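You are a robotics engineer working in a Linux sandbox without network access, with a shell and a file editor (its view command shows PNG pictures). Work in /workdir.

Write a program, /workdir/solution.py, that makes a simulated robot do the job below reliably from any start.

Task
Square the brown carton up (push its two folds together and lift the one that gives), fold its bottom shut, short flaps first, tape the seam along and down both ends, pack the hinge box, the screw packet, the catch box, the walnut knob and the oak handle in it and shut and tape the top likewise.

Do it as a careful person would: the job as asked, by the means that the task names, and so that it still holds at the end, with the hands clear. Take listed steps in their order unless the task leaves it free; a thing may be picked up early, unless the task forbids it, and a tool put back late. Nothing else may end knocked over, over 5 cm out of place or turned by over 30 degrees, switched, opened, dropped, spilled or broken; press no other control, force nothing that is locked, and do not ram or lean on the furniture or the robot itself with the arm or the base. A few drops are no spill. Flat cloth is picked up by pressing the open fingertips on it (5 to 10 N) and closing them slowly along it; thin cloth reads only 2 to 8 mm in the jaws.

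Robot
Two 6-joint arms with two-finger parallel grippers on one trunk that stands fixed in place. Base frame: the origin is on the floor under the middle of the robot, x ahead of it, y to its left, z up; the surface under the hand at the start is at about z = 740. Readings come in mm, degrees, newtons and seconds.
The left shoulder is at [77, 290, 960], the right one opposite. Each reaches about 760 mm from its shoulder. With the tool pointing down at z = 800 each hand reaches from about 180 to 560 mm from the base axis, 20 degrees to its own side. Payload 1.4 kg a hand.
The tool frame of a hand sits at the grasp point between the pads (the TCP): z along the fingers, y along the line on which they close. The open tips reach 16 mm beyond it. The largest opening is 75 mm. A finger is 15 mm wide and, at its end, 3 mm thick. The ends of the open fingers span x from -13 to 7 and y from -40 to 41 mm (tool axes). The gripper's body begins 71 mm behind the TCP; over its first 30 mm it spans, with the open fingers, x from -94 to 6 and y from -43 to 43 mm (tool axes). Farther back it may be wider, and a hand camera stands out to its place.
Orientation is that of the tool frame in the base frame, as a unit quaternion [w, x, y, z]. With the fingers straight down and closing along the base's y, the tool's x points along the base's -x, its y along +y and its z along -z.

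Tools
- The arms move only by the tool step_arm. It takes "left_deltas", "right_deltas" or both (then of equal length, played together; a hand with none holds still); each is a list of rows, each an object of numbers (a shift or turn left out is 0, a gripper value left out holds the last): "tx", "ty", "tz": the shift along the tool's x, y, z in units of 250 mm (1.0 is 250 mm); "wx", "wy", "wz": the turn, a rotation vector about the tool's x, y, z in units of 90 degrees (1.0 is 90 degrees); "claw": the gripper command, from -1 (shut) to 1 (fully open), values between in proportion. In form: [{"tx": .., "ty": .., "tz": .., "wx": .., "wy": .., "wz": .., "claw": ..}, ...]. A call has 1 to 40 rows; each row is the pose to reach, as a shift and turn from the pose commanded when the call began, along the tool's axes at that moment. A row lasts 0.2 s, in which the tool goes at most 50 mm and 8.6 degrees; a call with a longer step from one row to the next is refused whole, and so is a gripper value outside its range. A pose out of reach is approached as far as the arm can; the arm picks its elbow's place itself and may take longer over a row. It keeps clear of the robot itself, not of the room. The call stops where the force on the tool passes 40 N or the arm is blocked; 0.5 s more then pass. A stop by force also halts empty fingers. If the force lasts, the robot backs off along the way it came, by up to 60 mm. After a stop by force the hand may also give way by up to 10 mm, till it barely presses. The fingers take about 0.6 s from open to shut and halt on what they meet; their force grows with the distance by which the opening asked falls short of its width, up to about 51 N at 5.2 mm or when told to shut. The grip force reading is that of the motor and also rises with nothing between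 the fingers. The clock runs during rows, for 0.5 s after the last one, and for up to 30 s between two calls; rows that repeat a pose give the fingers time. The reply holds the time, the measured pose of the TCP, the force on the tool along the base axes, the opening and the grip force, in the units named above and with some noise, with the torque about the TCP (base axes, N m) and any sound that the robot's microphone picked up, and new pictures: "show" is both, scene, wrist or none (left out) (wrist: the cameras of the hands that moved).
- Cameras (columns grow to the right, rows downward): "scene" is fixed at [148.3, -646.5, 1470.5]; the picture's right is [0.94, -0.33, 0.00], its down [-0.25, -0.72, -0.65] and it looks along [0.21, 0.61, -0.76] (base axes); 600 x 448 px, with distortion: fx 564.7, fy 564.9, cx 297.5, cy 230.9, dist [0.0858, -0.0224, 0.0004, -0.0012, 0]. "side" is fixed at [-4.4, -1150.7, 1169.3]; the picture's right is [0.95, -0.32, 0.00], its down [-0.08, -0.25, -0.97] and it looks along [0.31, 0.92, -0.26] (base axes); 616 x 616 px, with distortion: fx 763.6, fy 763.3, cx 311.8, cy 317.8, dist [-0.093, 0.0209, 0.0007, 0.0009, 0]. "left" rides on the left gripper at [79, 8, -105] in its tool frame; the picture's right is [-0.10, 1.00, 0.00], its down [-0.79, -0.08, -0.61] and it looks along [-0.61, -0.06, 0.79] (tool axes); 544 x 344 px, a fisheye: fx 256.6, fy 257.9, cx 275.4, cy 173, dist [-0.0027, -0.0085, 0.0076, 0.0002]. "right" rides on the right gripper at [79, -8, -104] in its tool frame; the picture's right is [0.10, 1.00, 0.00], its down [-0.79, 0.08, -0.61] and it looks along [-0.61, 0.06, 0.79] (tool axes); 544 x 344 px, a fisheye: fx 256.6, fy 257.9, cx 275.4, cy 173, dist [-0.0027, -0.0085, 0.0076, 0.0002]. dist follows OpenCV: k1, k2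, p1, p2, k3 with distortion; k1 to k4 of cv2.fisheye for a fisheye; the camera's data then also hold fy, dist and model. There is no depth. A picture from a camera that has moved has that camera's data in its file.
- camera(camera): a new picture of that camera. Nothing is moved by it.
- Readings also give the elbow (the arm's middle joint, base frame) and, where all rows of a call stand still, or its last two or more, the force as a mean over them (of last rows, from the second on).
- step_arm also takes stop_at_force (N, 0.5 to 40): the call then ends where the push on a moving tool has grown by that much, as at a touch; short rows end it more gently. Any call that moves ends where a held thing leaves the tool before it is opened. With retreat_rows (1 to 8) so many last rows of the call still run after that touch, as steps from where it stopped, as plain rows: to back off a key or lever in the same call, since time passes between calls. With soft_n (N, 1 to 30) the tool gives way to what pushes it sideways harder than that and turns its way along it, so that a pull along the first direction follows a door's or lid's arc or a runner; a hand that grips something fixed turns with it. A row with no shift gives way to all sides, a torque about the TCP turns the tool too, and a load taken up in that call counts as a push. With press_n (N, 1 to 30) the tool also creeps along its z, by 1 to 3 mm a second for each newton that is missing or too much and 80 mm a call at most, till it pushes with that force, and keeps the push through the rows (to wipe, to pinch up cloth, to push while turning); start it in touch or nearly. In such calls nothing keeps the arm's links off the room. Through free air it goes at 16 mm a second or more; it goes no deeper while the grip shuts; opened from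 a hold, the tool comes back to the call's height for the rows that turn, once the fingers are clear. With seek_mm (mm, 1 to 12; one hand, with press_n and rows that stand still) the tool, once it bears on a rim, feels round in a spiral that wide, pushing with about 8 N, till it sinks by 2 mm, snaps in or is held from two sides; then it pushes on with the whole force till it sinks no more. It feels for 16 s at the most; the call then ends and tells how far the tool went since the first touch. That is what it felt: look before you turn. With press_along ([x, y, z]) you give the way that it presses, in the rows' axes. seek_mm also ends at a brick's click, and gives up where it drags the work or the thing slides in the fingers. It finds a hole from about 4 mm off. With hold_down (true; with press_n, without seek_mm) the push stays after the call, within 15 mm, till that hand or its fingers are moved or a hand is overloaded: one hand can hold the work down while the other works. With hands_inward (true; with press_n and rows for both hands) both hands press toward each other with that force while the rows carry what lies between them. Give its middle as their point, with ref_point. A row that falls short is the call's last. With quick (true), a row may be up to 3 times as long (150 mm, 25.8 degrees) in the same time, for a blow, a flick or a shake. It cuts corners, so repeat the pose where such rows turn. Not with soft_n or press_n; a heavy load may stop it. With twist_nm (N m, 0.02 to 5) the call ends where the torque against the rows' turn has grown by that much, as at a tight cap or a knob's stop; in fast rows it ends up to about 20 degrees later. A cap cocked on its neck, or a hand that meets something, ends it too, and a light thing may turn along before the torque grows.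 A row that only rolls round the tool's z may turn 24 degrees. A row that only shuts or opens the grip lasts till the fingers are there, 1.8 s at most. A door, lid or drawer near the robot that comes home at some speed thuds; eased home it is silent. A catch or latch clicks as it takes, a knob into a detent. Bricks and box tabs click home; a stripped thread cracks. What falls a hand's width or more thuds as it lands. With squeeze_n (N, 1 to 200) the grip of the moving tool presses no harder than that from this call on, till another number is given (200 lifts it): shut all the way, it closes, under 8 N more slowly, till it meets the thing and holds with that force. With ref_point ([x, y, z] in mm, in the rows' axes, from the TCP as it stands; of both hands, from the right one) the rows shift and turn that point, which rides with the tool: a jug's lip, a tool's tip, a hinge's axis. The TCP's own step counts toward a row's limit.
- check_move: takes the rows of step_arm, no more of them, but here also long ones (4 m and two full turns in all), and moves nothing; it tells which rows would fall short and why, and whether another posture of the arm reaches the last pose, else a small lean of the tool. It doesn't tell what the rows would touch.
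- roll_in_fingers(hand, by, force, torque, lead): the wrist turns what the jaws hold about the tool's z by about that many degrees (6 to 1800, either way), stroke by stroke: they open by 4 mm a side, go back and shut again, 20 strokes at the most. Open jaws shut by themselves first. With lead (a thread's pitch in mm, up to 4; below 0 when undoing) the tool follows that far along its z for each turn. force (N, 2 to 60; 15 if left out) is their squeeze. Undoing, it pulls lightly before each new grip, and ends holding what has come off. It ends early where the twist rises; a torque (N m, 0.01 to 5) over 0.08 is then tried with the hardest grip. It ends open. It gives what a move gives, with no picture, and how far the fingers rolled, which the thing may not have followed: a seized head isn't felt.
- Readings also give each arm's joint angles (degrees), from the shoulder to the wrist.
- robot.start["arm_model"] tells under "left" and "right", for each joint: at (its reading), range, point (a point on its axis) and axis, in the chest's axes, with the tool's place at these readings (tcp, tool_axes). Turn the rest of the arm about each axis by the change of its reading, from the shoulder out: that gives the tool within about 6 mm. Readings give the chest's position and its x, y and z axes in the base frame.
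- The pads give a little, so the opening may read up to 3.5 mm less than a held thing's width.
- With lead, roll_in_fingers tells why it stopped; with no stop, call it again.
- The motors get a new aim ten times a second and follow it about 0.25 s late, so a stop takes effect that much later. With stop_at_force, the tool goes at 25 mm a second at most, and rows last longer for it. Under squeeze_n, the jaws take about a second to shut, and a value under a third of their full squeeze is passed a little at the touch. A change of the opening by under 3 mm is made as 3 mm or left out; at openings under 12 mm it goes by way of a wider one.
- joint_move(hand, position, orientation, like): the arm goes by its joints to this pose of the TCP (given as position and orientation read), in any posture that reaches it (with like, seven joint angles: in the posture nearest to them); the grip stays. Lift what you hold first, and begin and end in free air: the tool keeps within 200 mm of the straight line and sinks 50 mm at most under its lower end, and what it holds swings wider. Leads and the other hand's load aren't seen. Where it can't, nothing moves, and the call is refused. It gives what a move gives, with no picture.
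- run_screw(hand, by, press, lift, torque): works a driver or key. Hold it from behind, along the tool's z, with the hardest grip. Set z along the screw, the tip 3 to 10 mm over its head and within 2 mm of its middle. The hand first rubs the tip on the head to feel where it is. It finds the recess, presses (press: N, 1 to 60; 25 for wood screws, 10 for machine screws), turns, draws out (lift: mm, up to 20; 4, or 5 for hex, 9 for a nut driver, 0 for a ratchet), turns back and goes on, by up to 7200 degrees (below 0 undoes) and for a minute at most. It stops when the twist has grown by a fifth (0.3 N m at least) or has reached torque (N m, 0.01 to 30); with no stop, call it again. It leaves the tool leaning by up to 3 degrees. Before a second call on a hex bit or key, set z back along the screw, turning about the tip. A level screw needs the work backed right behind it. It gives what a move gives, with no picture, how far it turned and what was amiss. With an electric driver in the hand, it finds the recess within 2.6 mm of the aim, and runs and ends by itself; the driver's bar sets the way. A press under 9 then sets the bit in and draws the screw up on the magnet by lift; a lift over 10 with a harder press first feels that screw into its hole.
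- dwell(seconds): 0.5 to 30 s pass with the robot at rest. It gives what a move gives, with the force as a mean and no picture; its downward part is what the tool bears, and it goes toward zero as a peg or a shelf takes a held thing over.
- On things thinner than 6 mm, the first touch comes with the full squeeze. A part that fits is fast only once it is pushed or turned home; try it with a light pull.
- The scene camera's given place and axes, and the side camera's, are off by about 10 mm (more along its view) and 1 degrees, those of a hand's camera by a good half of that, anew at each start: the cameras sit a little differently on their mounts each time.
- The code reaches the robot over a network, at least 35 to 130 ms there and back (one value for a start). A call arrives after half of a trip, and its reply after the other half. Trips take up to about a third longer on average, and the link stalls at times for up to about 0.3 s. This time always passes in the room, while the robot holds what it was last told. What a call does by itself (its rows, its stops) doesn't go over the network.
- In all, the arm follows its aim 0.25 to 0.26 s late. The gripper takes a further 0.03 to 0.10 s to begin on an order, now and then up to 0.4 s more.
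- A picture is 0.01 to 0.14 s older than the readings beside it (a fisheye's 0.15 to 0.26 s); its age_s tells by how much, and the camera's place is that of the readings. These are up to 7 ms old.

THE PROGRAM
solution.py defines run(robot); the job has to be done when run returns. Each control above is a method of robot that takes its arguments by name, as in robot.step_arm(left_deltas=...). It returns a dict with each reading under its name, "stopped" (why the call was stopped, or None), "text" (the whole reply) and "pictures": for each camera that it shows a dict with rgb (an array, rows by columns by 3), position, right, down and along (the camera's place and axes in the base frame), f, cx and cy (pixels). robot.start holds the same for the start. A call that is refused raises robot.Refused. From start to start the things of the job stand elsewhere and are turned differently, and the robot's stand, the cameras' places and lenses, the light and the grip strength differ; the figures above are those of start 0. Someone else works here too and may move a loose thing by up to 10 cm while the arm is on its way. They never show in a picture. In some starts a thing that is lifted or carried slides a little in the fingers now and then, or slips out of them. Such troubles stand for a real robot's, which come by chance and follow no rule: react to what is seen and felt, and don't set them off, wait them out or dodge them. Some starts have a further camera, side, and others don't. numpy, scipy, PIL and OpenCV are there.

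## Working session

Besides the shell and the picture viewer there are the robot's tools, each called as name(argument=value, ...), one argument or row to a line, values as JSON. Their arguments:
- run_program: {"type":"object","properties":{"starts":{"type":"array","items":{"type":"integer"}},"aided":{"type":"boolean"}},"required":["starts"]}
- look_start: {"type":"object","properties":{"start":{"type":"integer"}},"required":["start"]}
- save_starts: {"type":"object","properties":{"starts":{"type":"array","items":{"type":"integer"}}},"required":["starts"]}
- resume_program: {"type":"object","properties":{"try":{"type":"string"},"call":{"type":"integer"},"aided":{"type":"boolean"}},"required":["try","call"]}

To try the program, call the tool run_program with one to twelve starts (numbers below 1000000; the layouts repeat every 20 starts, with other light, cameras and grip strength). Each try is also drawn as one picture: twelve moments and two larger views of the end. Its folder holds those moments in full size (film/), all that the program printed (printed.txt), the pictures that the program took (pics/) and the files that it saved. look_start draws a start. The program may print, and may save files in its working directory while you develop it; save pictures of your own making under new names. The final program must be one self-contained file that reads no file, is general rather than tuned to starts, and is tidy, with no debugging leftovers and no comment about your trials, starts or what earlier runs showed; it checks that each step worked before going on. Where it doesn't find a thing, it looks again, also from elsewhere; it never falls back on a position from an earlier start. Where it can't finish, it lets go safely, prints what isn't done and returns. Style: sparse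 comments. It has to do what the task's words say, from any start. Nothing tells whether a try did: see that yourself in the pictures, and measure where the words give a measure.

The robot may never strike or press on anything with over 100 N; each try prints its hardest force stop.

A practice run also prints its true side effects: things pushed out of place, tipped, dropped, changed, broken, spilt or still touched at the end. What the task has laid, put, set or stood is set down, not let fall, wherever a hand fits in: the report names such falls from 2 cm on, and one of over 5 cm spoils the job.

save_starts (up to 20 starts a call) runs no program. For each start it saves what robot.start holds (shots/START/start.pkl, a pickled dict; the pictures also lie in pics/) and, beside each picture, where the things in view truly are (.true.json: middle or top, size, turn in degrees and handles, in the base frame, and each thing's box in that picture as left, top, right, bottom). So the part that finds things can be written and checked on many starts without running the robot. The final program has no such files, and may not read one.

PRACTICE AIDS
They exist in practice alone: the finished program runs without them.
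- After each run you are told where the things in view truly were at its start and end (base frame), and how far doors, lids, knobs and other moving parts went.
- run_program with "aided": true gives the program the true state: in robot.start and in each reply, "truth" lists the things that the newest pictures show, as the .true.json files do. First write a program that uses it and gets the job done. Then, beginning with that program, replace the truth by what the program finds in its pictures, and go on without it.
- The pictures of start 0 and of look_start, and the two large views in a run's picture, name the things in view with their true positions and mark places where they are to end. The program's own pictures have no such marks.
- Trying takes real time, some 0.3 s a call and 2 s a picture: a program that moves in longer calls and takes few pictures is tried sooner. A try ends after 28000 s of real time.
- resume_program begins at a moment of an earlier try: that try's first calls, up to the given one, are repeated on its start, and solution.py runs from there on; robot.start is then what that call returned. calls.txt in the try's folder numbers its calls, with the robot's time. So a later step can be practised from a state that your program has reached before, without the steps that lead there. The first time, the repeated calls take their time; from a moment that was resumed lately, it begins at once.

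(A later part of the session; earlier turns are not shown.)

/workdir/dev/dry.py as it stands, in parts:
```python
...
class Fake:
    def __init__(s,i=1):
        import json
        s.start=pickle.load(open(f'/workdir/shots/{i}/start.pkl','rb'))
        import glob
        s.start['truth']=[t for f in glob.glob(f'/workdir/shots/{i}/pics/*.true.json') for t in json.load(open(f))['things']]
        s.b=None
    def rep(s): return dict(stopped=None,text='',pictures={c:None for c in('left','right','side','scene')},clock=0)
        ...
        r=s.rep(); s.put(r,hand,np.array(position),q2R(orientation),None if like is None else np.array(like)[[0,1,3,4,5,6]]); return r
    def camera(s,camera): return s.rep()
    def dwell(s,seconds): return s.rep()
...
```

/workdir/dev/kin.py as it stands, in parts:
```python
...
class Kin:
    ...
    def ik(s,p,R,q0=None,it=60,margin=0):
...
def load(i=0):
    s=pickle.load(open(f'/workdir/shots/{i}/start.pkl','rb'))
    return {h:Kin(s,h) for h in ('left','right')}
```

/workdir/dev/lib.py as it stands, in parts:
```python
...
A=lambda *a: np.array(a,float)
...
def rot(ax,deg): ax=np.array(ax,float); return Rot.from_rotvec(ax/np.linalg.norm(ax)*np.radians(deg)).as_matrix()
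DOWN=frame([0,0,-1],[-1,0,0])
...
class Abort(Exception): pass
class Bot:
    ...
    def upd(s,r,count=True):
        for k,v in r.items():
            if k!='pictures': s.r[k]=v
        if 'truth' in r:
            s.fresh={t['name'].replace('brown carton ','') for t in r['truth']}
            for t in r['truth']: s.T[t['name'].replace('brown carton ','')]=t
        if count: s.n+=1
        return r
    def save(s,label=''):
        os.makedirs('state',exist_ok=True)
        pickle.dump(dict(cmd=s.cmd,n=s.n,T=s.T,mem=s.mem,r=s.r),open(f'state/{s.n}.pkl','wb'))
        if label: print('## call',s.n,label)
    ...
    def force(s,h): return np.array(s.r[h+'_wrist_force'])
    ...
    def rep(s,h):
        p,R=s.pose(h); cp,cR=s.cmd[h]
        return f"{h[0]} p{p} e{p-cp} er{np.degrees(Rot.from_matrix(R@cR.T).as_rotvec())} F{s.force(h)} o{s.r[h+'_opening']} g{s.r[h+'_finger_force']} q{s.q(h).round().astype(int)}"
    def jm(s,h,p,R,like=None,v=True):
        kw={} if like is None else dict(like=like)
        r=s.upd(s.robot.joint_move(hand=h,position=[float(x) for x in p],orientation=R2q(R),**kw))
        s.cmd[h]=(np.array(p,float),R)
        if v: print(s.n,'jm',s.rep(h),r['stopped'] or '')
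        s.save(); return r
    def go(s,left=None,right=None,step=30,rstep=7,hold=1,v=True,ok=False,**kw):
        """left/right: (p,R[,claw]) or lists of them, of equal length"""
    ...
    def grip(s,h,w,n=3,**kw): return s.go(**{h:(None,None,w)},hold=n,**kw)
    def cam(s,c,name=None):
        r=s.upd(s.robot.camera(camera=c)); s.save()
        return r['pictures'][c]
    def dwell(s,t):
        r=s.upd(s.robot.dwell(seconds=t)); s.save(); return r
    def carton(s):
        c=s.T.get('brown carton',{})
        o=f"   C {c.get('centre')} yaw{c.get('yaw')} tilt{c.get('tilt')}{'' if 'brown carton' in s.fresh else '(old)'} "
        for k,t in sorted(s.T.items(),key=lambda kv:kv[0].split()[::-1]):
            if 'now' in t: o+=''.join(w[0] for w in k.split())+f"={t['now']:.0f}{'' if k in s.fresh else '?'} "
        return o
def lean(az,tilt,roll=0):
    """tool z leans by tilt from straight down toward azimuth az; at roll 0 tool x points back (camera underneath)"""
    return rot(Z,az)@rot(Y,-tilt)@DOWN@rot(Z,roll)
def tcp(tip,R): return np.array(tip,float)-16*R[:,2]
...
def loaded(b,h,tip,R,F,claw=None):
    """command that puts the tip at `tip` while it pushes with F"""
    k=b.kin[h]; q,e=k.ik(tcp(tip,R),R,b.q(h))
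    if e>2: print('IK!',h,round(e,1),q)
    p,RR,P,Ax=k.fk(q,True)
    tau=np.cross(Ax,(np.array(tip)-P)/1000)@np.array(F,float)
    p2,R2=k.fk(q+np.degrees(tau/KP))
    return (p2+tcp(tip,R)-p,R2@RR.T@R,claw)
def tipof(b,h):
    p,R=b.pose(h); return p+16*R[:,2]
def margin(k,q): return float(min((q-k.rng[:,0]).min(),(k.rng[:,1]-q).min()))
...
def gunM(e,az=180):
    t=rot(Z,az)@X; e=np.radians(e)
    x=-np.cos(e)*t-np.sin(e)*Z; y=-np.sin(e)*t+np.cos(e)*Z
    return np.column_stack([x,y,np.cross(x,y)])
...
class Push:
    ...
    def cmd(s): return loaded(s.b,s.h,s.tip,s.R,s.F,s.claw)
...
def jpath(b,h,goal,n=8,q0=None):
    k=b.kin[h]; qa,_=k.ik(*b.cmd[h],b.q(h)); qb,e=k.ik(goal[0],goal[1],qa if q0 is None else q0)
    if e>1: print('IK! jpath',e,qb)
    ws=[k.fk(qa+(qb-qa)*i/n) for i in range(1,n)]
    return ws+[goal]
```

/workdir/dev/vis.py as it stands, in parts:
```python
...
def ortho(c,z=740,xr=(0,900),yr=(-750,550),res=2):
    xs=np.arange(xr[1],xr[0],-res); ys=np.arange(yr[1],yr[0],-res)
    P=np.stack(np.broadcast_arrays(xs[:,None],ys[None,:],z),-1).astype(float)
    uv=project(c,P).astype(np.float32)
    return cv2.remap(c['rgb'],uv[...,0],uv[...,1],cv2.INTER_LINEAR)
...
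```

```bash
cd /workdir; cat > /tmp/t.py <<'E'
import sys; sys.path.insert(0,'/workdir/dev')
from lib import *
from multiprocessing import Pool
K=load(1)
def mg(h,ws,q0=None):
    k=K[h]; q=np.array(q0 or [30,10,110,20,70,0.]); m=99
    for p,R in ws:
        q,er=k.ik(p,R,q,it=40); m=min(m,(min(margin(k,q),q[2]-10) if er<1 else -er))
    return m
path=[(0,15,45),(108,12,70),(108,-20,88),(112,-45,92),(0,15,45),(-95,15,25),(-108,0,20),(-108,-45,20)]
def ev(arg):
    x,y,psi=arg; a=rot(Z,psi)@X; l=np.cross(Z,a); o=np.full(6,99.)
    for zr in (902,838):
        C=A(x,y,zr); r=[]
        for h,s in (('left',1),('right',-1)):
            r.append(max(mg(h,[(tcp(C+s*l*lat+z*Z,R),R) for lat,z in ((32,0),(90,54),(100,75))]) for R in [lean(psi-90*s,k) for k in (48,60)]))
        RG=lean(0,15,180); r.append(mg('right',[(C+u*a+z*Z+gunM(e,psi+180)@(PG-A(138,-50,0)),gunM(e,psi+180)@RG) for u,z,e in path],[0,10,110,20,60,-60.]))
        R=lean(psi,45); r.append(mg('left',[(tcp(C-68*a+z*Z,R),R) for z in (0,70)]))
        r.append(max(mg('left',[(tcp(C-(95+d)*a+z*Z,R),R) for d,z in ((0,-38),(60,50),(0,80))]) for R in [lean(psi,20,ro) for ro in (90,-90)]))
        r.append(max(mg('right',[(tcp(C+(95+d)*a+z*Z,R),R) for d,z in ((0,-38),(60,50),(0,80))]) for R in [lean(psi+90,k) for k in (10,25)]))
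        o=np.minimum(o,r)
    return o
if __name__=='__main__':
    print('foldL foldR tape straddle pliersL pliersR')
    with Pool(2) as P:
      for psi in (0,-15,-30,-45):
        for x in (370,410,450):
            res=P.map(ev,[(x,y,psi) for y in (-120,-60,0,60)])
            print(psi,x,' | '.join(' '.join(f'{max(v,-9):3.0f}' for v in r) for r in res))
E
time python /tmp/t.py
```

```text
foldL foldR tape straddle pliersL pliersR
0 370  49  10  -9  24  -9  -9 |  43  23  -9  34   7  -9 |  34  34  -9  40  16  -9 |  23  43  -9  39  20  -9
0 410  44   8  -9  27  -9  -9 |  39  20  -9  37   5  -9 |  30  31  -9  44  16  -9 |  20  39  -9  43  22  -9
0 450  37   5  -9  27  -9  -9 |  33  17  -9  39   1  -9 |  29  29  -9  47  15  -9 |  17  33  -9  48  22  -9
-15 370  30  28  -9  45   9  12 |  24  40  -9  51  19  10 |  12  43  -8  40  24  -9 |   2  47   8  28  26  -9
-15 410  27  29  -9  47   7  -9 |  16  41  -9  53  19  -9 |   5  50  -9  45  25  -9 |  -9  55   6  33  28  -9
-15 450  13  29  -9  48  -2  -9 |   3  39  -9  55  17  -9 |  -9  48  -9  50  24  -9 |  -9  53   5  39  28  -9
-30 370  -9  28   0  58  21  23 |  -9  30   9  45  27  24 |  -9  33  18  32  29  22 |  -9  40  27  22  30  15
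-30 410  -9  37  -9  59  20  15 |  -9  37   5  50  27  14 |  -9  40  15  38  30  -2 |  -9  47  25  29  31  -9
-30 450  -9  46  -9  59  18  -9 |  -9  46   3  56  26  -9 |  -9  49  13  45  30  -9 |  -9  55  23  36  32  -9
-45 370  -9  21  19  53  28  29 |  -9  23  22  40  31  30 |  -9  29  23  30  32  29 |  -9  38  24  22  30  25
-45 410  -9  27  14  59  27  26 |  -9  30  24  47  31  26 |  -9  35  28  37  31  24 |  -9  44  28  30  30  17
-45 450  -9  35  12  63  25  19 |  -9  37  22  54  29  18 |  -9  42  32  45  30  12 |  -9  50  32  38  29  -9
real	0m6.194s
user	0m11.146s
sys	0m0.047s
```

```bash
cd /workdir; cat >> dev/lib.py <<'E'
def check(b,**W):
    args={}
    for h,ws in W.items():
        p0,R0=b.cmd[h]; rows=[]
        for w in ws:
            t=R0.T@(w[0]-p0)/250; v=Rot.from_matrix(R0.T@w[1]).as_rotvec()/(np.pi/2)
            rows.append(dict(zip(('tx','ty','tz','wx','wy','wz'),map(float,np.r_[t,v]))))
        args[h+'_deltas']=rows
    r=b.robot.check_move(**args); b.n+=1
    return r['text'] if isinstance(r,dict) else r
E
cat > solution.py <<'E'
import sys; sys.path.insert(0,'/workdir/dev')
from lib import *
@guard
def run(robot):
    b=Bot(robot)
    R=lean(-20,72)
    b.go(left=[(A(420,60,930),lean(-20,45),0),(A(450,10,850),R,0)],v=0)
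    b.go(left=(A(450,10,765),R),step=5,stop_at_force=7); print('tip',tipof(b,'left')); b.cam('side')
    b.go(left=[(A(450,10,860),R),(A(350,250,980),lean(-30,30))],v=0)
    def gp(C,psi,u,z,e,tilt):
        M=gunM(e,psi+180); return C+u*(rot(Z,psi)@X)+z*Z+M@(PG-A(138,-50,0)),M@lean(0,tilt,180)
    b.jm('right',*gp(A(410,-60,902),-45,108,12,70,0),v=0)
    path=[(112,-45,92),(108,12,70),(40,15,50),(0,15,45),(-60,15,35),(-95,15,28),(-108,0,25),(-108,-45,25)]
    for x,y,psi,tilt in ((410,-60,-45,0),(380,-60,-45,0),(410,-60,-45,15),(410,-60,-45,-15),(410,-110,-45,0),(410,-30,-35,0),(410,-60,-60,0)):
        C=A(x,y,902); a=rot(Z,psi)@X; l=np.cross(Z,a)
        R1=lean(psi-25,52); R2=lean(-90,55)
        L=[(tcp(C-65*a,R1),R1)]*3+[(tcp(C+130*l+60*Z,R2),R2)]+[(tcp(C+55*a+20*l,R2),R2)]*4
        print(x,y,psi,tilt,check(b,left=L,right=[gp(C,psi,*w,tilt) for w in path])[:420].replace('\n',' '))
E
sed -i 's/    def camera(s,camera): return s.rep()/    def camera(s,camera): return s.rep()\n    def check_move(s,**k): return s.rep()/' dev/dry.py; python dev/dry.py 1 | tail -12 | cut -c1-150
```

```text
1 go l [450.  10. 850.] q[ 43  31 133 -55 112   8] 
2 go l [450.  10. 765.] q[ 43  50 130 -71 112   8] 
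tip [464.3   4.8 760.1]
4 go l [350. 250. 980.] q[  6 -12 117  47  78 -21] 
410 -60 -45 0 
380 -60 -45 0 
410 -60 -45 15 
410 -60 -45 -15 
410 -110 -45 0 
410 -30 -35 0 
410 -60 -60 0 
```

run_program(
  starts=[1],
  aided=true,
)

```text
start 1: the program ran to its end; ended at 12 s after 12 calls; force stops 0; side effects: none; picture: runs/047_start1/film.png
truly, at the start (base frame, mm): brown carton middle [423.0, -116.0, 742.0], turned -93.0 degrees; hinge box middle [612.0, 183.0, 761.0], turned -51.0 degrees; brown carton inside top [381.0, -114.0, 808.0], turned -93.0 degrees; screw packet middle [549.0, 113.0, 763.0], turned -40.0 degrees; catch box middle [477.0, 187.0, 759.0], turned -47.0 degrees; walnut knob middle [535.0, 262.0, 765.0], turned -135.0 degrees; oak handle middle [441.0, 288.0, 760.0], turned -129.0 degrees; brown carton front bottom flap middle [342.0, -112.0, 742.0], turned to 0.0 degrees (shut 90.0, open 0.0); brown carton left bottom flap middle [347.0, -82.0, 748.0], turned to 0.0 degrees (shut 90.0, open 0.0); brown carton back bottom flap middle [335.0, -241.0, 750.0], turned to 0.0 degrees (shut 90.0, open 0.0); brown carton left wall middle [424.0, -86.0, 748.0], turned to 2.0 degrees (shut 90.0, open 0.0); brown carton back wall middle [417.0, -245.0, 750.0], turned to 178.0 degrees (shut 90.0, open 0.0); brown carton right bottom flap middle [338.0, -272.0, 744.0], turned to -0.0 degrees (shut 90.0, open 0.0); brown carton right wall middle [415.0, -276.0, 744.0], turned to 2.0 degrees (shut 90.0, open 0.0); brown carton left top flap middle [502.0, -89.0, 748.0], turned to 0.0 degrees (shut 90.0, open 0.0); brown carton front top flap middle [504.0, -120.0, 742.0], turned to 0.0 degrees (shut 90.0, open 0.0)
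truly, at the end (base frame, mm): brown carton middle [423.0, -116.0, 742.0], turned -93.0 degrees; hinge box middle [612.0, 183.0, 761.0], turned -51.0 degrees; brown carton inside top [381.0, -114.0, 808.0], turned -93.0 degrees; screw packet middle [549.0, 113.0, 763.0], turned -40.0 degrees; catch box middle [477.0, 187.0, 759.0], turned -47.0 degrees; walnut knob middle [535.0, 262.0, 765.0], turned -135.0 degrees; oak handle middle [441.0, 288.0, 760.0], turned -129.0 degrees; fittings board middle [515.0, 214.0, 744.0], turned -135.0 degrees; brown carton left wall middle [424.0, -86.0, 748.0], turned to 2.0 degrees (shut 90.0, open 0.0); brown carton left top flap middle [502.0, -89.0, 748.0], turned to 0.0 degrees (shut 90.0, open 0.0); brown carton front top flap middle [504.0, -120.0, 742.0], turned to 0.0 degrees (shut 90.0, open 0.0); brown carton left bottom flap middle [347.0, -82.0, 748.0], turned to 0.0 degrees (shut 90.0, open 0.0); brown carton front bottom flap middle [342.0, -112.0, 742.0], turned to 0.0 degrees (shut 90.0, open 0.0); brown carton back wall middle [417.0, -245.0, 750.0], turned to 178.0 degrees (shut 90.0, open 0.0); brown carton back top flap middle [498.0, -249.0, 750.0], turned to 0.0 degrees (shut 90.0, open 0.0); brown carton back bottom flap middle [335.0, -241.0, 750.0], turned to 0.0 degrees (shut 90.0, open 0.0)
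truly, parts that move: brown carton front bottom flap turns from 90 (shut) to 0 (open) degrees: 0 at the start, 0 to 0 on the way, 0 at the end; brown carton left bottom flap turns from 90 (shut) to 0 (open) degrees: 0 at the start, 0 to 0 on the way, 0 at the end; brown carton back bottom flap turns from 90 (shut) to 0 (open) degrees: 0 at the start, 0 to 0 on the way, 0 at the end; brown carton left wall turns from 90 (shut) to 0 (open) degrees: 2 at the start, 2 to 2 on the way, 2 at the end; brown carton back wall turns from 90 (shut) to 0 (open) degrees: 178 at the start, 178 to 178 on the way, 178 at the end; brown carton right bottom flap turns from 90 (shut) to 0 (open) degrees: -0 at the start, -0 to -0 on the way, -0 at the end; brown carton right wall turns from 90 (shut) to 0 (open) degrees: 2 at the start, 2 to 2 on the way, 2 at the end; brown carton left top flap turns from 90 (shut) to 0 (open) degrees: 0 at the start, 0 to 0 on the way, 0 at the end
2 go l p[450.1   9.2 797.8] e[ 0.1 -0.8 32.8] er[ 0.6 -0.3 -0.2] F[ 0.3 -0.6  0.8] o0.0 g35.0 q[ 44  43 132 -65 112   7] stopped in row 13 (left hand): the force on the tool changed by as much as was asked; the commanded pose now lies on the row's line, as far along as the tool got
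tip [464.4   4.  792.9]
410 -60 -45 0 every row is in reach
380 -60 -45 0 every row is in reach
410 -60 -45 15 every row is in reach
410 -60 -45 -15 every row is in reach
410 -110 -45 0 every row is in reach
410 -30 -35 0 every row is in reach
410 -60 -60 0 left hand would fall short: row 5, 6 (row 5: the arm would meet the other arm; short by 24.0 mm and 0.0 degrees; another posture of the arm reaches the last pose) right hand would fall short: row 5, 6 (row 5: the arm would meet the other arm; short by 19.0 mm and 2.0 degrees; another posture of the arm reaches the last pose)
```

```bash
cd /workdir; for r in 017 018 019; do cat runs/${r}_start1/solution.py; echo -----; cut -c1-190 runs/${r}_start1/printed.txt | tail -9; done
```

```text
import sys; sys.path.insert(0,'/workdir/dev')
from lib import *
def run(robot):
    b=Bot(robot)
    def fr():
        c=b.T['brown carton']; C=A(*c['centre'][:2],740); yaw=c['yaw']
        u=rot(Z,yaw)@X; v=np.cross(Z,u)
        return yaw,u,lambda a,bb,z: C+a*u+bb*v+z*Z
    yaw,u,P=fr()
    RL=lean(yaw,42,-90)
    def RR(l): return lean(yaw+180,l,90)
    def rt(low,l,F): return loaded(b,'right',low,RR(l),F,0)
    b.go(left=(tcp(P(-112,0,60),RL),RL,0),right=rt(P(240,0,60),42,0*u),v=0)
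    b.go(left=(tcp(P(-112,0,-10),RL),RL,0),step=5,stop_at_force=6,v=0)
    b.go(right=rt(P(240,0,-15),42,0*u),step=5,stop_at_force=6,v=0)
    zl=tipof(b,'left')[2]-740; zr=tipof(b,'right')[2]-740
    print(zl,zr); b.save('touched')
    for h in (3,5,1,7):
      for F,dz,du in [(0,1,10),(0,0,0),(6,0,0),(12,1,0),(18,3,0),(24,6,0),(30,8,0),(10,4,0)]:
        b.go(left=loaded(b,'left',P(-95-du,0,zl),RL,F*u-(2+F*0.25)*Z*(F>0)),right=rt(P(222+du,0,zr+dz+h),42,-F*u),step=5,rstep=2,v=0)
        if F>11:
            b.cam('side'); print(h,F,b.force('left'),b.force('right'),tipof(b,'left'),tipof(b,'right'),b.carton()[:45],b.T['right wall']['now'])
        if b.T['right wall']['now']>5: break
      if b.T['right wall']['now']>5: break
    else: return
    def at(th,F,Fz=0):
        t=np.radians(th); d=A(189+130*np.cos(t),130*np.sin(t)); d/=np.linalg.norm(d); f=F*(d[0]*u+d[1]*Z)+Fz*Z
        l=np.interp(th,[0,90,140],[42,42,25])
        return loaded(b,'left',P(-95,0,zl),RL,f*A(1,1,0)-4*Z),rt(P(92+130*np.cos(t),0,zr+130*np.sin(t)),l,-f)
    for seq in ([(7,22),(10,20),(15,17)],[(22,14),(30,12)],[(40,10),(50,8),(60,7)],[(70,6),(80,6),(90,6)],[(100,5,5)]):
        w=[at(*s) for s in seq]
        b.go(left=[x[0] for x in w],right=[x[1] for x in w],step=6,rstep=2,v=0)
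        b.cam('side'); print(seq[-1],b.force('left'),b.force('right'),b.carton())
    b.save('at100')
    b.go(left=[(tcp(P(-130,0,30),RL),RL),(tcp(P(-230,-30,150),RL),RL)],v=0)
    b.cam('side'); print('left away',b.force('right'),b.carton())
    b.go(right=[at(a,2,4)[1] for a in (110,120,130,140)],step=6,v=0); b.cam('side'); print(140,b.force('right'),b.carton())
    b.go(right=[at(a,1,2)[1] for a in (130,120,110,100)],step=8,v=0)
    b.go(right=[at(a,0,0)[1] for a in (90,80)]+[(tcp(P(190,0,170),RR(42)),RR(42))],step=8,v=0)
    b.cam('side'); print('free',b.carton()); b.save('free')
-----
(30, 12) [-0.8 11.5  6.2] [ 1.4 -8.6  1.8]    C [421.0, -115.0, 742.0] yaw-95.0 tilt0 bbf=0? fbf=0? lbf=0 rbf=-0 btf=0 ftf=0 ltf=0 rtf=-0 bw=152 lw=28 rw=28 
(60, 7) [2.  6.5 6.2] [ 0.1 -6.6  5.5]    C [421.0, -116.0, 743.0] yaw-95.0 tilt0 bbf=0? fbf=0? lbf=0 rbf=-0 btf=0 ftf=0 ltf=0 rtf=-0 bw=119 lw=61 rw=61 
(90, 6) [1.  3.1 3.7] [-0.8 -3.   1.9]    C [420.0, -116.0, 744.0] yaw-95.0 tilt1 bbf=0? fbf=0? lbf=0 rbf=-0 btf=0 ftf=0 ltf=0 rtf=-0 bw=85 lw=95 rw=95 
(100, 5, 5) [-0.1  3.6  2.3] [ 1.7 -1.4  5. ]    C [420.0, -116.0, 744.0] yaw-95.0 tilt1 bbf=0? fbf=0? lbf=0 rbf=-0 btf=0 ftf=0 ltf=1 rtf=-0 bw=74 lw=106 rw=106 
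## call 36 at100
left away [ 0.8 -0.4  0.7]    C [429.0, -55.0, 743.0] yaw-92.0 tilt1 bbf=0 fbf=0? lbf=0 rbf=-0 btf=0 ftf=0? ltf=1 rtf=-0 bw=106 lw=74 rw=74 
140 [-1.5 -1.9  0.9]    C [398.0, -13.0, 742.0] yaw-103.0 tilt0 bbf=0 fbf=0? lbf=0 rbf=-0 btf=0 ftf=0? ltf=4 rtf=0 bw=86 lw=94 rw=94 
free    C [399.0, -17.0, 742.0] yaw-100.0 tilt0 bbf=0? fbf=1 lbf=0 rbf=-0? btf=0 ftf=0? ltf=2 rtf=0 bw=129 lw=51 rw=51 
## call 43 free
import sys; sys.path.insert(0,'/workdir/dev')
from lib import *
def run(robot):
    b=Bot(robot,('017_start1',34))
    def fr():
        c=b.T['brown carton']; C=A(*c['centre'][:2],740); yaw=c['yaw']
        u=rot(Z,yaw)@X; v=np.cross(Z,u)
        return yaw,u,lambda a,bb,z: C+a*u+bb*v+z*Z
    yaw,u,P=fr()
    RL=lean(yaw,42,-90)
    def RR(l): return lean(yaw+180,l,90)
    def up(R): return R[:,1]*np.sign(R[2,1])
    zl,zr=6.7,8
    def at(th,W,s,Fh,Fz):
        t=np.radians(th); l=np.interp(th,[0,90,140],[42,42,20]); R=RR(l)
        return loaded(b,'right',P(92+s*np.cos(t),0,zr+s*np.sin(t))+up(R)*W/2,R,-Fh*u-Fz*Z,W)
    b.go(right=[at(90,W,130,4,2) for W in (12,18,24,30,36)],step=4,v=0,hold=2)
    b.cam('side'); b.cam('right'); print('open',b.force('left'),b.force('right'),b.carton())
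    b.go(right=[at(92,36,120,4,2),at(95,36,106,4,4),at(97,36,106,3,9)],step=4,v=0)
    b.cam('side'); b.cam('right'); print('down',b.force('left'),b.force('right'),b.carton())
    b.go(left=[(tcp(P(-130,0,20),RL),RL),(tcp(P(-230,-30,150),RL),RL)],v=0)
    b.cam('side'); print('left away',b.force('right'),b.carton())
    for th in (115,130,140):
        b.go(right=at(th,36,108,2,7),step=6,v=0); b.cam('side'); print(th,b.force('right'),b.carton())
    b.save('at140')
    b.go(right=[at(a,36,108,1,4) for a in (130,120,110,100,90)],step=8,v=0)
    b.go(right=[(tcp(P(130,0,190),RR(42)),RR(42))],step=8,v=0)
    b.cam('side'); print('free',b.carton()); b.save('free')
-----
open [0.3 4.6 3.8] [-0.8 -0.6 -0.1]    C [421.0, -116.0, 757.0] yaw-95.0 tilt7 bbf=0? fbf=0 lbf=0 rbf=-0 btf=0 ftf=0 ltf=0 rtf=-0 bw=83 lw=97 rw=97 
down [1.5 3.4 2. ] [-0.2 -1.5  4.3]    C [414.0, -124.0, 746.0] yaw-96.0 tilt2 bbf=0? fbf=1 lbf=0 rbf=-0 btf=0 ftf=0 ltf=5 rtf=-0 bw=66 lw=114 rw=114 
left away [-2.4 -0.5  2.5]    C [414.0, -123.0, 742.0] yaw-96.0 tilt0 bbf=0 fbf=1? lbf=0 rbf=-0 btf=0 ftf=0 ltf=5? rtf=-0 bw=67 lw=113 rw=113 
115 [-1.7 -0.7  0.7]    C [416.0, -110.0, 742.0] yaw-95.0 tilt0 bbf=0 fbf=1 lbf=0? rbf=-0 btf=0 ftf=0 ltf=5? rtf=-0 bw=57 lw=123 rw=123 
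130 [-0.6 -2.2  4. ]    C [416.0, -102.0, 742.0] yaw-94.0 tilt0 bbf=0 fbf=1 lbf=0? rbf=-0 btf=0 ftf=0 ltf=5? rtf=-0 bw=45 lw=135 rw=135 
140 [ 1.1 -6.7 20.1]    C [418.0, -80.0, 742.0] yaw-93.0 tilt0 bbf=0 fbf=1 lbf=0 rbf=-0 btf=0? ftf=0 ltf=5? rtf=-0 bw=45 lw=135 rw=135 
## call 48 at140
free    C [417.0, -91.0, 742.0] yaw-92.0 tilt0 bbf=0 fbf=1? lbf=0 rbf=-0 btf=0 ftf=0? ltf=1 rtf=-0 bw=92 lw=88 rw=88 
## call 51 free
import sys; sys.path.insert(0,'/workdir/dev')
from lib import *
def run(robot):
    b=Bot(robot,('018_start1',51))
    c=b.T['brown carton']; C=A(*c['centre'][:2],740); yaw=c['yaw']
    u=rot(Z,yaw)@X; v=np.cross(Z,u)
    P=lambda a,bb,z: C+a*u+bb*v+z*Z
    b.go(right=(A(330,-380,980),down(0),0),v=0)
    R=lambda l,y=yaw+90: rot(Z,y)@rot(Y,-l)@rot(X,-35)@DOWN@rot(Z,90)
    g=P(0,-105,132)
    b.go(left=[(g-R(55)[:,2]*60+A(0,60,60),R(55),60),(g-R(55)[:,2]*50,R(55),60),(g,R(55),60)])
    b.cam('side'); b.cam('left'); print(b.carton())
    b.grip('left',0,squeeze_n=20); b.cam('side'); print(b.carton())
    for l,p,y in ((35,A(345,-90,960),-2),(0,A(430,-80,1015),0),(0,A(447,-70,975),0),(0,A(447,-70,953),0)):
        b.go(left=(p,R(l,y)),step=15,rstep=4); b.cam('side'); print(b.carton())
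    b.grip('left',50); b.go(left=(A(400,60,1080),None)); b.cam('side'); b.cam('scene'); print(b.carton()); b.save('standing')
    for k,t in b.T.items():
        if 'flap' in k: print(k,t['centre'],t['pivot'])
-----
## call 69 standing
front bottom flap [324.0, -51.0, 935.0] [324.0, -51.0, 902.0]
left bottom flap [392.0, 30.0, 931.0] [392.0, 30.0, 898.0]
back bottom flap [455.0, -83.0, 935.0] [453.0, -83.0, 902.0]
right bottom flap [385.0, -164.0, 931.0] [385.0, -164.0, 898.0]
left top flap [392.0, 29.0, 777.0] [392.0, 30.0, 810.0]
front top flap [325.0, -51.0, 773.0] [324.0, -51.0, 806.0]
right top flap [385.0, -164.0, 777.0] [385.0, -164.0, 810.0]
back top flap [453.0, -83.0, 773.0] [453.0, -83.0, 806.0]
```

```bash
cd /workdir; cat > /tmp/t.py <<'E'
import sys; sys.path.insert(0,'/workdir/dev')
from lib import *; from vis import *
import glob
ims=[]
for i in range(20):
    s=pickle.load(open(f'/workdir/shots/{i}/start.pkl','rb')); c=s['pictures']['scene']
    o=ortho(c,745,(50,850),(-800,500),4.2).copy()
    px=lambda x,y:(int((500-y)/4.2),int((850-x)/4.2))
    cv2.circle(o,px(60,300),int(450/4.2),(0,255,0),1); cv2.drawMarker(o,px(400,-50),(255,0,0),0,8,1)
    T={}
    for f in glob.glob(f'/workdir/shots/{i}/pics/*.true.json'):
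        for t in json.load(open(f))['things']: T[t['name']]=t
    line=f'{i}'
    for n in ('hinge box','screw packet','catch box','walnut knob','oak handle'):
        if n in T:
            t=T[n]; x,y,_=t['centre']; cv2.circle(o,px(x,y),2,(255,0,255),-1); az=np.degrees(np.arctan2(y-300,x-60))
            line+=f" {n[:2]} r{np.hypot(x-60,y-300):.0f} d{(t['yaw']-az+90)%180-90:.0f}"
    print(line,[t['size'] for n,t in T.items() if n in('hinge box','oak handle')] if i<3 else '')
    cv2.putText(o,str(i),(3,16),0,0.6,(255,255,0),2); ims.append(o)
cv2.imwrite('/workdir/v/a.png',np.vstack([np.hstack(ims[i:i+5]) for i in range(0,20,5)])[...,::-1])
E
python /tmp/t.py
```

```text
0 hi r393 d-58 sc r328 d-36 ca r261 d-58 wa r339 d23 oa r268 d17 [[80.0, 42.0, 26.0], [90.0, 18.0, 25.0]]
1 hi r564 d-39 sc r524 d-19 ca r432 d-32 wa r477 d50 oa r381 d53 [[80.0, 42.0, 26.0], [90.0, 18.0, 25.0]]
2 hi r384 d69 sc r476 d83 ca r463 d88 wa r369 d2 oa r429 d19 [[80.0, 42.0, 26.0], [90.0, 18.0, 25.0]]
3 hi r360 d46 sc r441 d64 ca r394 d70 wa r302 d-22 oa r330 d1 
4 hi r434 d51 sc r517 d67 ca r477 d71 wa r384 d-19 oa r413 d0 
5 hi r311 d70 sc r220 d76 ca r273 d48 wa r356 d-31 oa r374 d-41 
6 hi r494 d-36 sc r459 d-15 ca r364 d-27 wa r403 d52 oa r307 d55 
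7 hi r663 d-14 sc r661 d5 ca r558 d-2 wa r555 d80 oa r464 d-90 
8 hi r467 d-13 sc r484 d-14 ca r581 d-17 wa r576 d84 oa r666 d87 
9 hi r524 d-18 sc r517 d3 ca r414 d-5 wa r417 d74 oa r323 d84 
10 hi r569 d-24 sc r553 d-3 ca r451 d-12 wa r466 d68 oa r370 d76 
11 hi r524 d-41 sc r480 d-20 ca r391 d-34 wa r440 d47 oa r346 d49 
12 hi r391 d-3 sc r393 d-6 ca r494 d-11 wa r501 d-88 oa r586 d-87 
13 hi r602 d15 sc r645 d34 ca r557 d32 wa r500 d-64 oa r450 d-48 
14 hi r458 d61 sc r548 d76 ca r520 d79 wa r425 d-9 oa r468 d8 
15 hi r319 d14 sc r296 d8 ca r398 d1 wa r425 d-74 oa r499 d-76 
16 hi r423 d-4 sc r441 d19 ca r341 d16 wa r313 d-88 oa r235 d-69 
17 hi r669 d-70 sc r588 d-55 ca r546 d-71 wa r632 d17 oa r566 d16 
18 hi r397 d-2 sc r397 d-5 ca r499 d-10 wa r507 d-87 oa r591 d-86 
19 hi r331 d80 sc r424 d-89 ca r428 d-82 wa r338 d14 oa r412 d30 
```

View /workdir/v/a.png

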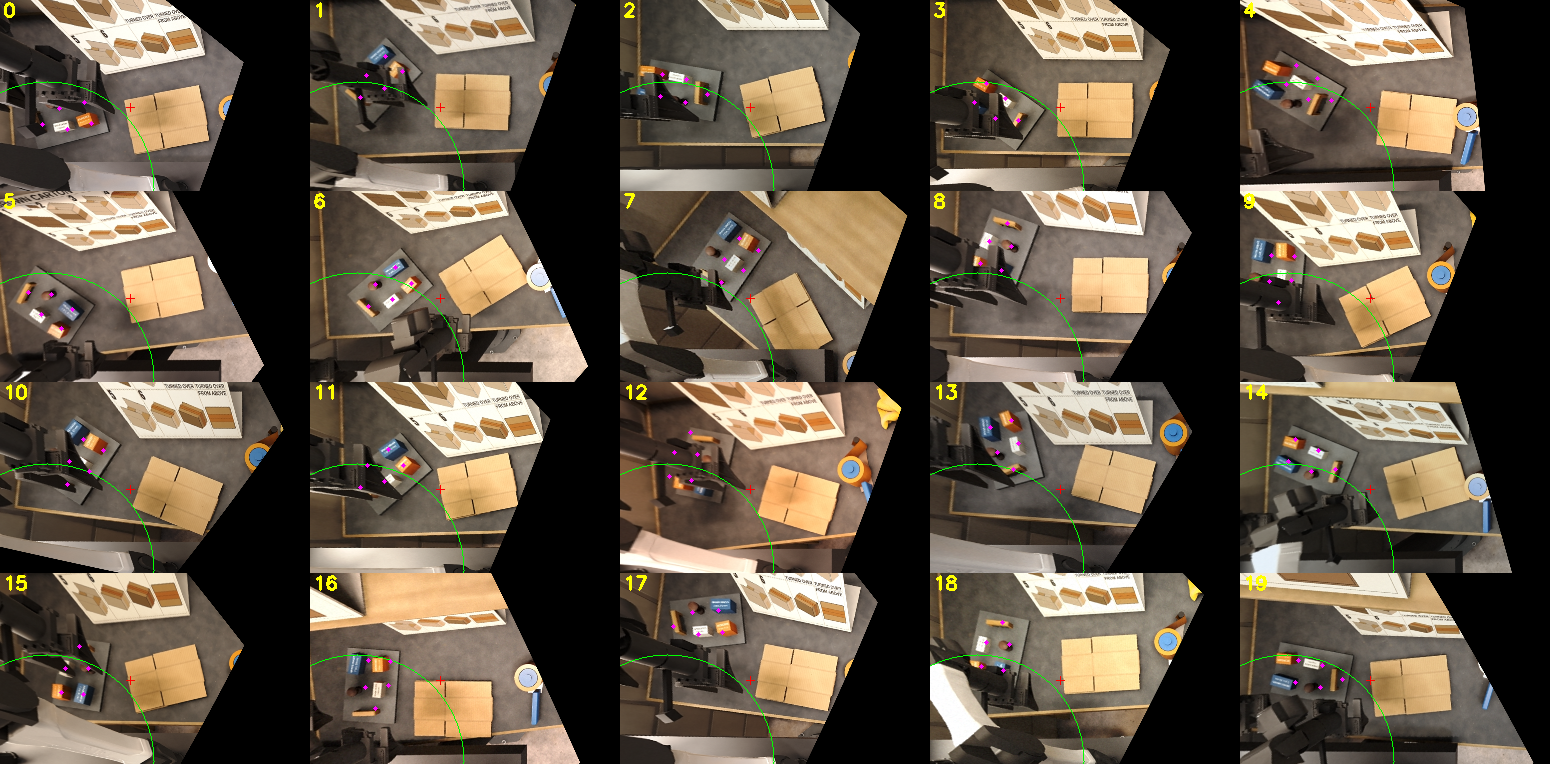

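```bash
cd /workdir; cat > dev/job.py <<'E'
from lib import *
def st(b,s,cam='side'):
    b.cam(cam); print(s,'L',b.force('left'),'R',b.force('right'),b.carton())
def axes(psi): a=rot(Z,psi)@X; return a,np.cross(Z,a)
def swing(b,**goals):
    b.go(**{h:jpath(b,h,g) for h,g in goals.items()},v=0,step=40,rstep=8)
def square(b):
    c=b.T['brown carton']; C=A(*c['centre'][:2],740); yaw=c['yaw']; u,v=axes(yaw)
    P=lambda a,bb,z: C+a*u+bb*v+z*Z
    RL=lean(yaw,42,-90); RR=lambda l: lean(yaw+180,l,90)
    swing(b,left=(tcp(P(-114,0,70),RL),RL,0),right=(tcp(P(243,0,70),RR(42)),RR(42),0))
    b.go(left=(tcp(P(-114,0,-10),RL),RL,0),step=5,stop_at_force=6,v=0)
    b.go(right=(tcp(P(243,0,-10),RR(42)),RR(42),0),step=5,stop_at_force=6,v=0)
    zl=tipof(b,'left')[2]-740; zr=tipof(b,'right')[2]-740; print('touch',zl,zr)
    def at(th,F,up=0,W=0,s=130,Fz=0):
        t=np.radians(th); d=A(189+130*np.cos(t),130*np.sin(t)); d/=np.linalg.norm(d); f=F*(d[0]*u+d[1]*Z)+Fz*Z
        R=RR(np.interp(th,[0,90,140],[42,42,20])); y=R[:,1]*np.sign(R[2,1])
        return (loaded(b,'left',P(-95,0,zl),RL,f*A(1,1,0)-(3+F/5)*Z),
                loaded(b,'right',P(92+s*np.cos(t),0,zr+up+s*np.sin(t))+y*W/2,R,-f,W))
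    def run(seq,**kw):
        w=[at(*s) for s in seq]; b.go(left=[x[0] for x in w],right=[x[1] for x in w],step=6,rstep=2,v=0,**kw)
    for h in (3,5,1,7):
        b.go(left=(tcp(P(-108,0,zl+1),RL),RL),right=(tcp(P(236,0,zr+h),RR(42)),RR(42)),step=6,v=0)
        run([(0,0,h),(0,6,h)]); st(b,'pre')
        for F,dz in ((12,1),(18,3),(24,6),(28,9)):
            run([(0,F,h+dz)]); st(b,(h,F)); print(tipof(b,'left')-P(-95,0,0),tipof(b,'right')-P(222,0,0))
            if b.T['right wall']['now']>5: break
        if b.T['right wall']['now']>5: break
    else: raise Abort()
    run([(7,22),(10,20),(15,17),(22,14),(30,12)]); st(b,30)
    run([(40,10),(50,8),(60,7),(70,6),(80,5),(86,5)]); st(b,86)
    run([(86,4,0,W,130,1) for W in (12,24,36)]+[(88,4,0,36,120,2),(92,4,0,36,108,5),(100,3,0,36,106,9)]); st(b,'cradle')
    b.go(left=[(tcp(P(-130,0,20),RL),RL),(tcp(P(-210,-30,130),RL),RL)],v=0)
    b.go(right=[at(t,0,0,36,108,10)[1] for t in (110,120,130,140)],step=6,v=0); b.dwell(4); st(b,140)
    b.go(right=[at(t,0,0,36,108,3)[1] for t in (130,120,110,100,90)]+[(tcp(P(130,0,190),RR(42)),RR(42))],step=8,v=0)
    st(b,'free'); b.save('squared')
def stand(b,W,psi):
    c=b.T['brown carton']; C=A(*c['centre'][:2],740); yaw=c['yaw']; u,v=axes(yaw); a,l=axes(psi)
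    R=lambda k,y: rot(Z,y)@rot(Y,-k)@rot(X,-35)@DOWN@rot(Z,90)
    g=C-105*v+132*Z-20*u; R0=R(55,yaw+90)
    swing(b,right=(A(300,-380,980),lean(0,20),75),left=(g-R0[:,2]*60+A(0,50,50),R0,60))
    b.go(left=[(g-R0[:,2]*50,R0,60),(g,R0,60)],v=0); b.grip('left',0,squeeze_n=25,v=0); st(b,'pinch')
    e=W+66*l-20*a; mid=(yaw+90+psi+90)/2
    b.go(left=[(g+25*v+90*Z,R(35,yaw+90)),((C+65*v+e)/2+265*Z,R(5,mid)),(e+240*Z,R(0,psi+90))],step=15,rstep=4,v=0); st(b,'hang')
    b.go(left=(e+207*Z,R(0,psi+90)),step=8,v=0); st(b,'down'); print(b.rep('left'))
    b.grip('left',50,v=0); p,Rl=b.cmd['left']
    b.go(left=(p-70*Rl[:,2],lean(psi,35)),v=0); st(b,'standing'); b.save('standing')
def truebox(b):
    T=b.T; P=[A(*T[k]['centre']) for k in ('brown carton','back wall','left wall','right wall')]
    C=np.mean(P,0); C[2]=740; d=P[3]-P[2]; psi=np.degrees(np.arctan2(d[1],d[0]))
    psi=(psi+130)%180-130
    print('box',C,round(psi,1),[k for k in ('brown carton','back wall','left wall','right wall') if k not in b.fresh]); return C,psi
E
cat > solution.py <<'E'
import sys; sys.path.insert(0,'/workdir/dev')
from job import *
@guard
def run(robot):
    b=Bot(robot); square(b); stand(b,A(405,-90,740),-42); b.cam('scene'); truebox(b)
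E
sed -i "s/        s.b=None/        s.b=None\n        for t in s.start['truth']:\n            if t['name'].endswith('right wall'): t['now']=9/" dev/dry.py; python dev/dry.py 1 | tail -22 | cut -c1-130 | grep -v ' L '
```

```text
13 go l [429. -10. 738.] q[26 59 85 17 53 29] | r [ 422. -194.  846.] q[ 2 35 97 44 56  5] 
15 go l [405. 106. 882.] q[12 33 95 44 49 12] 
16 go r [ 424. -123.  812.] q[17 40 91 42 74 21] 
19 go r [ 416. -257.  942.] q[-10  32  82  72  48  -9] 
## call 20 squared
21 go l [281.  -4. 950.] q[ 69  -8 146 -17 112 -56] | r [ 300. -380.  980.] q[-20 -13 116  58  83 -18] 
22 go l [319. -91. 872.] q[ 68  25 131 -35 112 -56] 
23 go l [319. -91. 872.] q[ 68  25 131 -35 112 -56] 
25 go l [434. -28. 980.] q[41 28 74 43 89 -1] 
27 go l [434. -28. 947.] q[41 28 81 36 89 -1] 
l [434. -28. 947.] q[41 28 81 36 89 -1]
29 go l [434. -28. 947.] q[41 28 81 36 89 -1] 
30 go l [ 404.   -1. 1004.] q[41 18 82 45 89 -1] 
## call 31 standing
box [ 419.8 -180.8  740. ] -92.7 []
```

run_program(
  starts=[1],
  aided=true,
)

```text
start 1: the program ran to its end; ended at 69 s after 36 calls; force stops 0; side effects: none; picture: runs/048_start1/film.png
truly, at the start (base frame, mm): brown carton middle [423.0, -116.0, 742.0], turned -93.0 degrees; hinge box middle [612.0, 183.0, 761.0], turned -51.0 degrees; brown carton inside top [381.0, -114.0, 808.0], turned -93.0 degrees; screw packet middle [549.0, 113.0, 763.0], turned -40.0 degrees; catch box middle [477.0, 187.0, 759.0], turned -47.0 degrees; walnut knob middle [535.0, 262.0, 765.0], turned -135.0 degrees; oak handle middle [441.0, 288.0, 760.0], turned -129.0 degrees; brown carton front bottom flap middle [342.0, -112.0, 742.0], turned to 0.0 degrees (shut 90.0, open 0.0); brown carton left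 bottom flap middle [347.0, -82.0, 748.0], turned to 0.0 degrees (shut 90.0, open 0.0); brown carton back bottom flap middle [335.0, -241.0, 750.0], turned to 0.0 degrees (shut 90.0, open 0.0); brown carton left wall middle [424.0, -86.0, 748.0], turned to 2.0 degrees (shut 90.0, open 0.0); brown carton back wall middle [417.0, -245.0, 750.0], turned to 178.0 degrees (shut 90.0, open 0.0); brown carton right bottom flap middle [338.0, -272.0, 744.0], turned to -0.0 degrees (shut 90.0, open 0.0); brown carton right wall middle [415.0, -276.0, 744.0], turned to 2.0 degrees (shut 90.0, open 0.0); brown carton left top flap middle [502.0, -89.0, 748.0], turned to 0.0 degrees (shut 90.0, open 0.0); brown carton front top flap middle [504.0, -120.0, 742.0], turned to 0.0 degrees (shut 90.0, open 0.0)
truly, at the end (base frame, mm): brown carton middle [359.0, -130.0, 854.0], turned -44.0 degrees; hinge box middle [612.0, 183.0, 761.0], turned -51.0 degrees; brown carton inside top [405.0, -82.0, 896.0], turned -44.0 degrees; screw packet middle [549.0, 113.0, 763.0], turned -40.0 degrees; catch box middle [477.0, 187.0, 759.0], turned -47.0 degrees; walnut knob middle [535.0, 262.0, 765.0], turned -135.0 degrees; oak handle middle [441.0, 288.0, 760.0], turned -129.0 degrees; brown carton back bottom flap middle [459.0, -39.0, 935.0], turned to -2.3 degrees (shut 90.0, open 0.0); brown carton left bottom flap middle [339.0, -17.0, 931.0], turned to 0.0 degrees (shut 90.0, open 0.0); brown carton front bottom flap middle [359.0, -129.0, 935.0], turned to 0.6 degrees (shut 90.0, open 0.0); brown carton back wall middle [458.0, -40.0, 854.0], turned to 94.1 degrees (shut 90.0, open 0.0); brown carton left wall middle [339.0, -17.0, 854.0], turned to 85.9 degrees (shut 90.0, open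 0.0); brown carton right bottom flap middle [478.0, -152.0, 931.0], turned to -0.0 degrees (shut 90.0, open 0.0); brown carton right wall middle [478.0, -152.0, 854.0], turned to 85.9 degrees (shut 90.0, open 0.0); brown carton left top flap middle [339.0, -18.0, 777.0], turned to 1.0 degrees (shut 90.0, open 0.0); brown carton back top flap middle [458.0, -40.0, 773.0], turned to -0.0 degrees (shut 90.0, open 0.0)
truly, parts that move: brown carton front bottom flap turns from 90 (shut) to 0 (open) degrees: 0 at the start, 0 to 0.6 on the way, 0.6 at the end; brown carton left bottom flap turns from 90 (shut) to 0 (open) degrees: 0 at the start, 0 to 0 on the way, 0 at the end; brown carton back bottom flap turns from 90 (shut) to 0 (open) degrees: 0 at the start, -15 to 3.9 on the way, -2.3 at the end; brown carton left wall turns from 90 (shut) to 0 (open) degrees: 2 at the start, 2 to 135 on the way, 85.9 at the end; brown carton back wall turns from 90 (shut) to 0 (open) degrees: 178 at the start, 45 to 178 on the way, 94.1 at the end; brown carton right bottom flap turns from 90 (shut) to 0 (open) degrees: -0 at the start, -0 to -0 on the way, -0 at the end; brown carton right wall turns from 90 (shut) to 0 (open) degrees: 2 at the start, 2 to 135 on the way, 85.9 at the end; brown carton left top flap turns from 90 (shut) to 0 (open) degrees: 0 at the start, 0 to 5.3 on the way, 1 at the end
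 in row 16 (right hand): the force on the tool changed by as much as was asked; the commanded pose now lies on the row's line, as far along as the tool got
touch 6.647216405357767 8.144946359456526
pre L [-1.4  4.8  3.7] R [ 2.1 -6.5  1. ]    C [423.0, -115.0, 742.0] yaw-93.0 tilt0 bbf=0 fbf=0? lbf=0 rbf=-0 ftf=0 ltf=0 rtf=-0 bw=178 lw=2 rw=2 
(3, 12) L [4.9 9.2 4.5] R [  0.3 -11.    0.5]    C [423.0, -115.0, 742.0] yaw-93.0 tilt0 bbf=0 fbf=0? lbf=0 rbf=-0 ftf=0 ltf=0 rtf=-0 bw=177 lw=3 rw=3 
[-0.  -2.3  8.2] [-1.6  5.4 15.1]
(3, 18) L [-0.9 14.9  5.6] R [ -2.  -14.9   0.4]    C [423.0, -115.0, 742.0] yaw-93.0 tilt0 bbf=0 fbf=0? lbf=0 rbf=-0 ftf=0 ltf=0 rtf=-0 bw=177 lw=3 rw=3 
[-0.9 -3.8  8.1] [-1.4  7.  17. ]
(3, 24) L [-1.2 19.7  6.8] R [ -1.1 -18.8   0.6]    C [423.0, -115.0, 742.0] yaw-93.0 tilt0 bbf=0 fbf=0? lbf=0 rbf=-0 ftf=0 ltf=0 rtf=-0 bw=175 lw=5 rw=5 
[-1.5 -5.1  8.7] [-1.4  8.3 21.6]
30 L [-0.1 10.6  3.9] R [  2.4 -10.    0.4]    C [423.0, -115.0, 742.0] yaw-93.0 tilt0 bbf=0 fbf=0? lbf=0 rbf=-0 ftf=0 ltf=0 rtf=-0 bw=150 lw=30 rw=30 
86 L [2.8 2.4 3.1] R [ 1.3 -2.   2.3]    C [423.0, -116.0, 744.0] yaw-93.0 tilt1 bbf=0 fbf=0? lbf=0 rbf=-0 ftf=0 ltf=0 rtf=-0 bw=91 lw=89 rw=89 
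cradle L [4.7 3.2 3.5] R [ 0.3 -2.5  4.6]    C [416.0, -129.0, 747.0] yaw-96.0 tilt3 bbf=0? fbf=0? lbf=0 rbf=-0 btf=-0 ftf=0 ltf=5 rtf=-0 bw=60 lw=120 rw=120 
140 L [ 1.9  0.  -0.3] R [-0.8 -8.5 25. ]    C [415.0, -87.0, 742.0] yaw-98.0 tilt0 bbf=0 fbf=0? lbf=0 rbf=-0 btf=-0 ftf=0 ltf=5? rtf=-0 bw=45 lw=135 rw=135 
free L [ 1.5 -0.2 -0.3] R [ 0.  -0.5 -0.7]    C [415.0, -90.0, 742.0] yaw-97.0 tilt0 bbf=0 fbf=0? lbf=0 rbf=-0 btf=-0 ftf=0? ltf=1 rtf=-0 bw=89 lw=91 rw=91 
## call 24 squared
pinch L [-0.6  0.8  4.8] R [ 1.6 -0.3  0.2]    C [420.0, -90.0, 742.0] yaw-97.0 tilt0 bbf=-15 fbf=1 lbf=0 rbf=-0 btf=-0 ftf=0? ltf=1 rtf=-0? bw=92 lw=88 rw=88 
hang L [ 1.5 -1.6  1.5] R [ 0.7 -0.5  0.2]    C [364.0, -123.0, 853.0] yaw-45.0 tilt82 bbf=-4 fbf=1 lbf=0 rbf=-0 btf=-0 ftf=0? ltf=1 rtf=-0? bw=91 lw=89 rw=89 
down L [-1.5  2.6 13.6] R [ 0.7 -0.5  0. ]    C [360.0, -129.0, 854.0] yaw-44.0 tilt90 bbf=4 fbf=1 lbf=0 rbf=-0 btf=-0 ftf=0? ltf=1 rtf=-0? bw=94 lw=86 rw=86 
l p[440.  -29.9 959.1] e[ 5.7 -2.3 12.1] er[-0.9 -2.3  0.1] F[-1.5  2.6 13.6] o3.1 g23.4 q[41 27 81 35 90 -1]
standing L [ 0. -1. -1.] R [1.9 0.3 1. ]    C [359.0, -130.0, 854.0] yaw-44.0 tilt90 bbf=-2 fbf=1 lbf=0 rbf=-0 btf=-0 ftf=0? ltf=1 rtf=-0? bw=94 lw=86 rw=86 
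## call 35 standing
box [408.5 -84.8 740. ] -44.2 []
```

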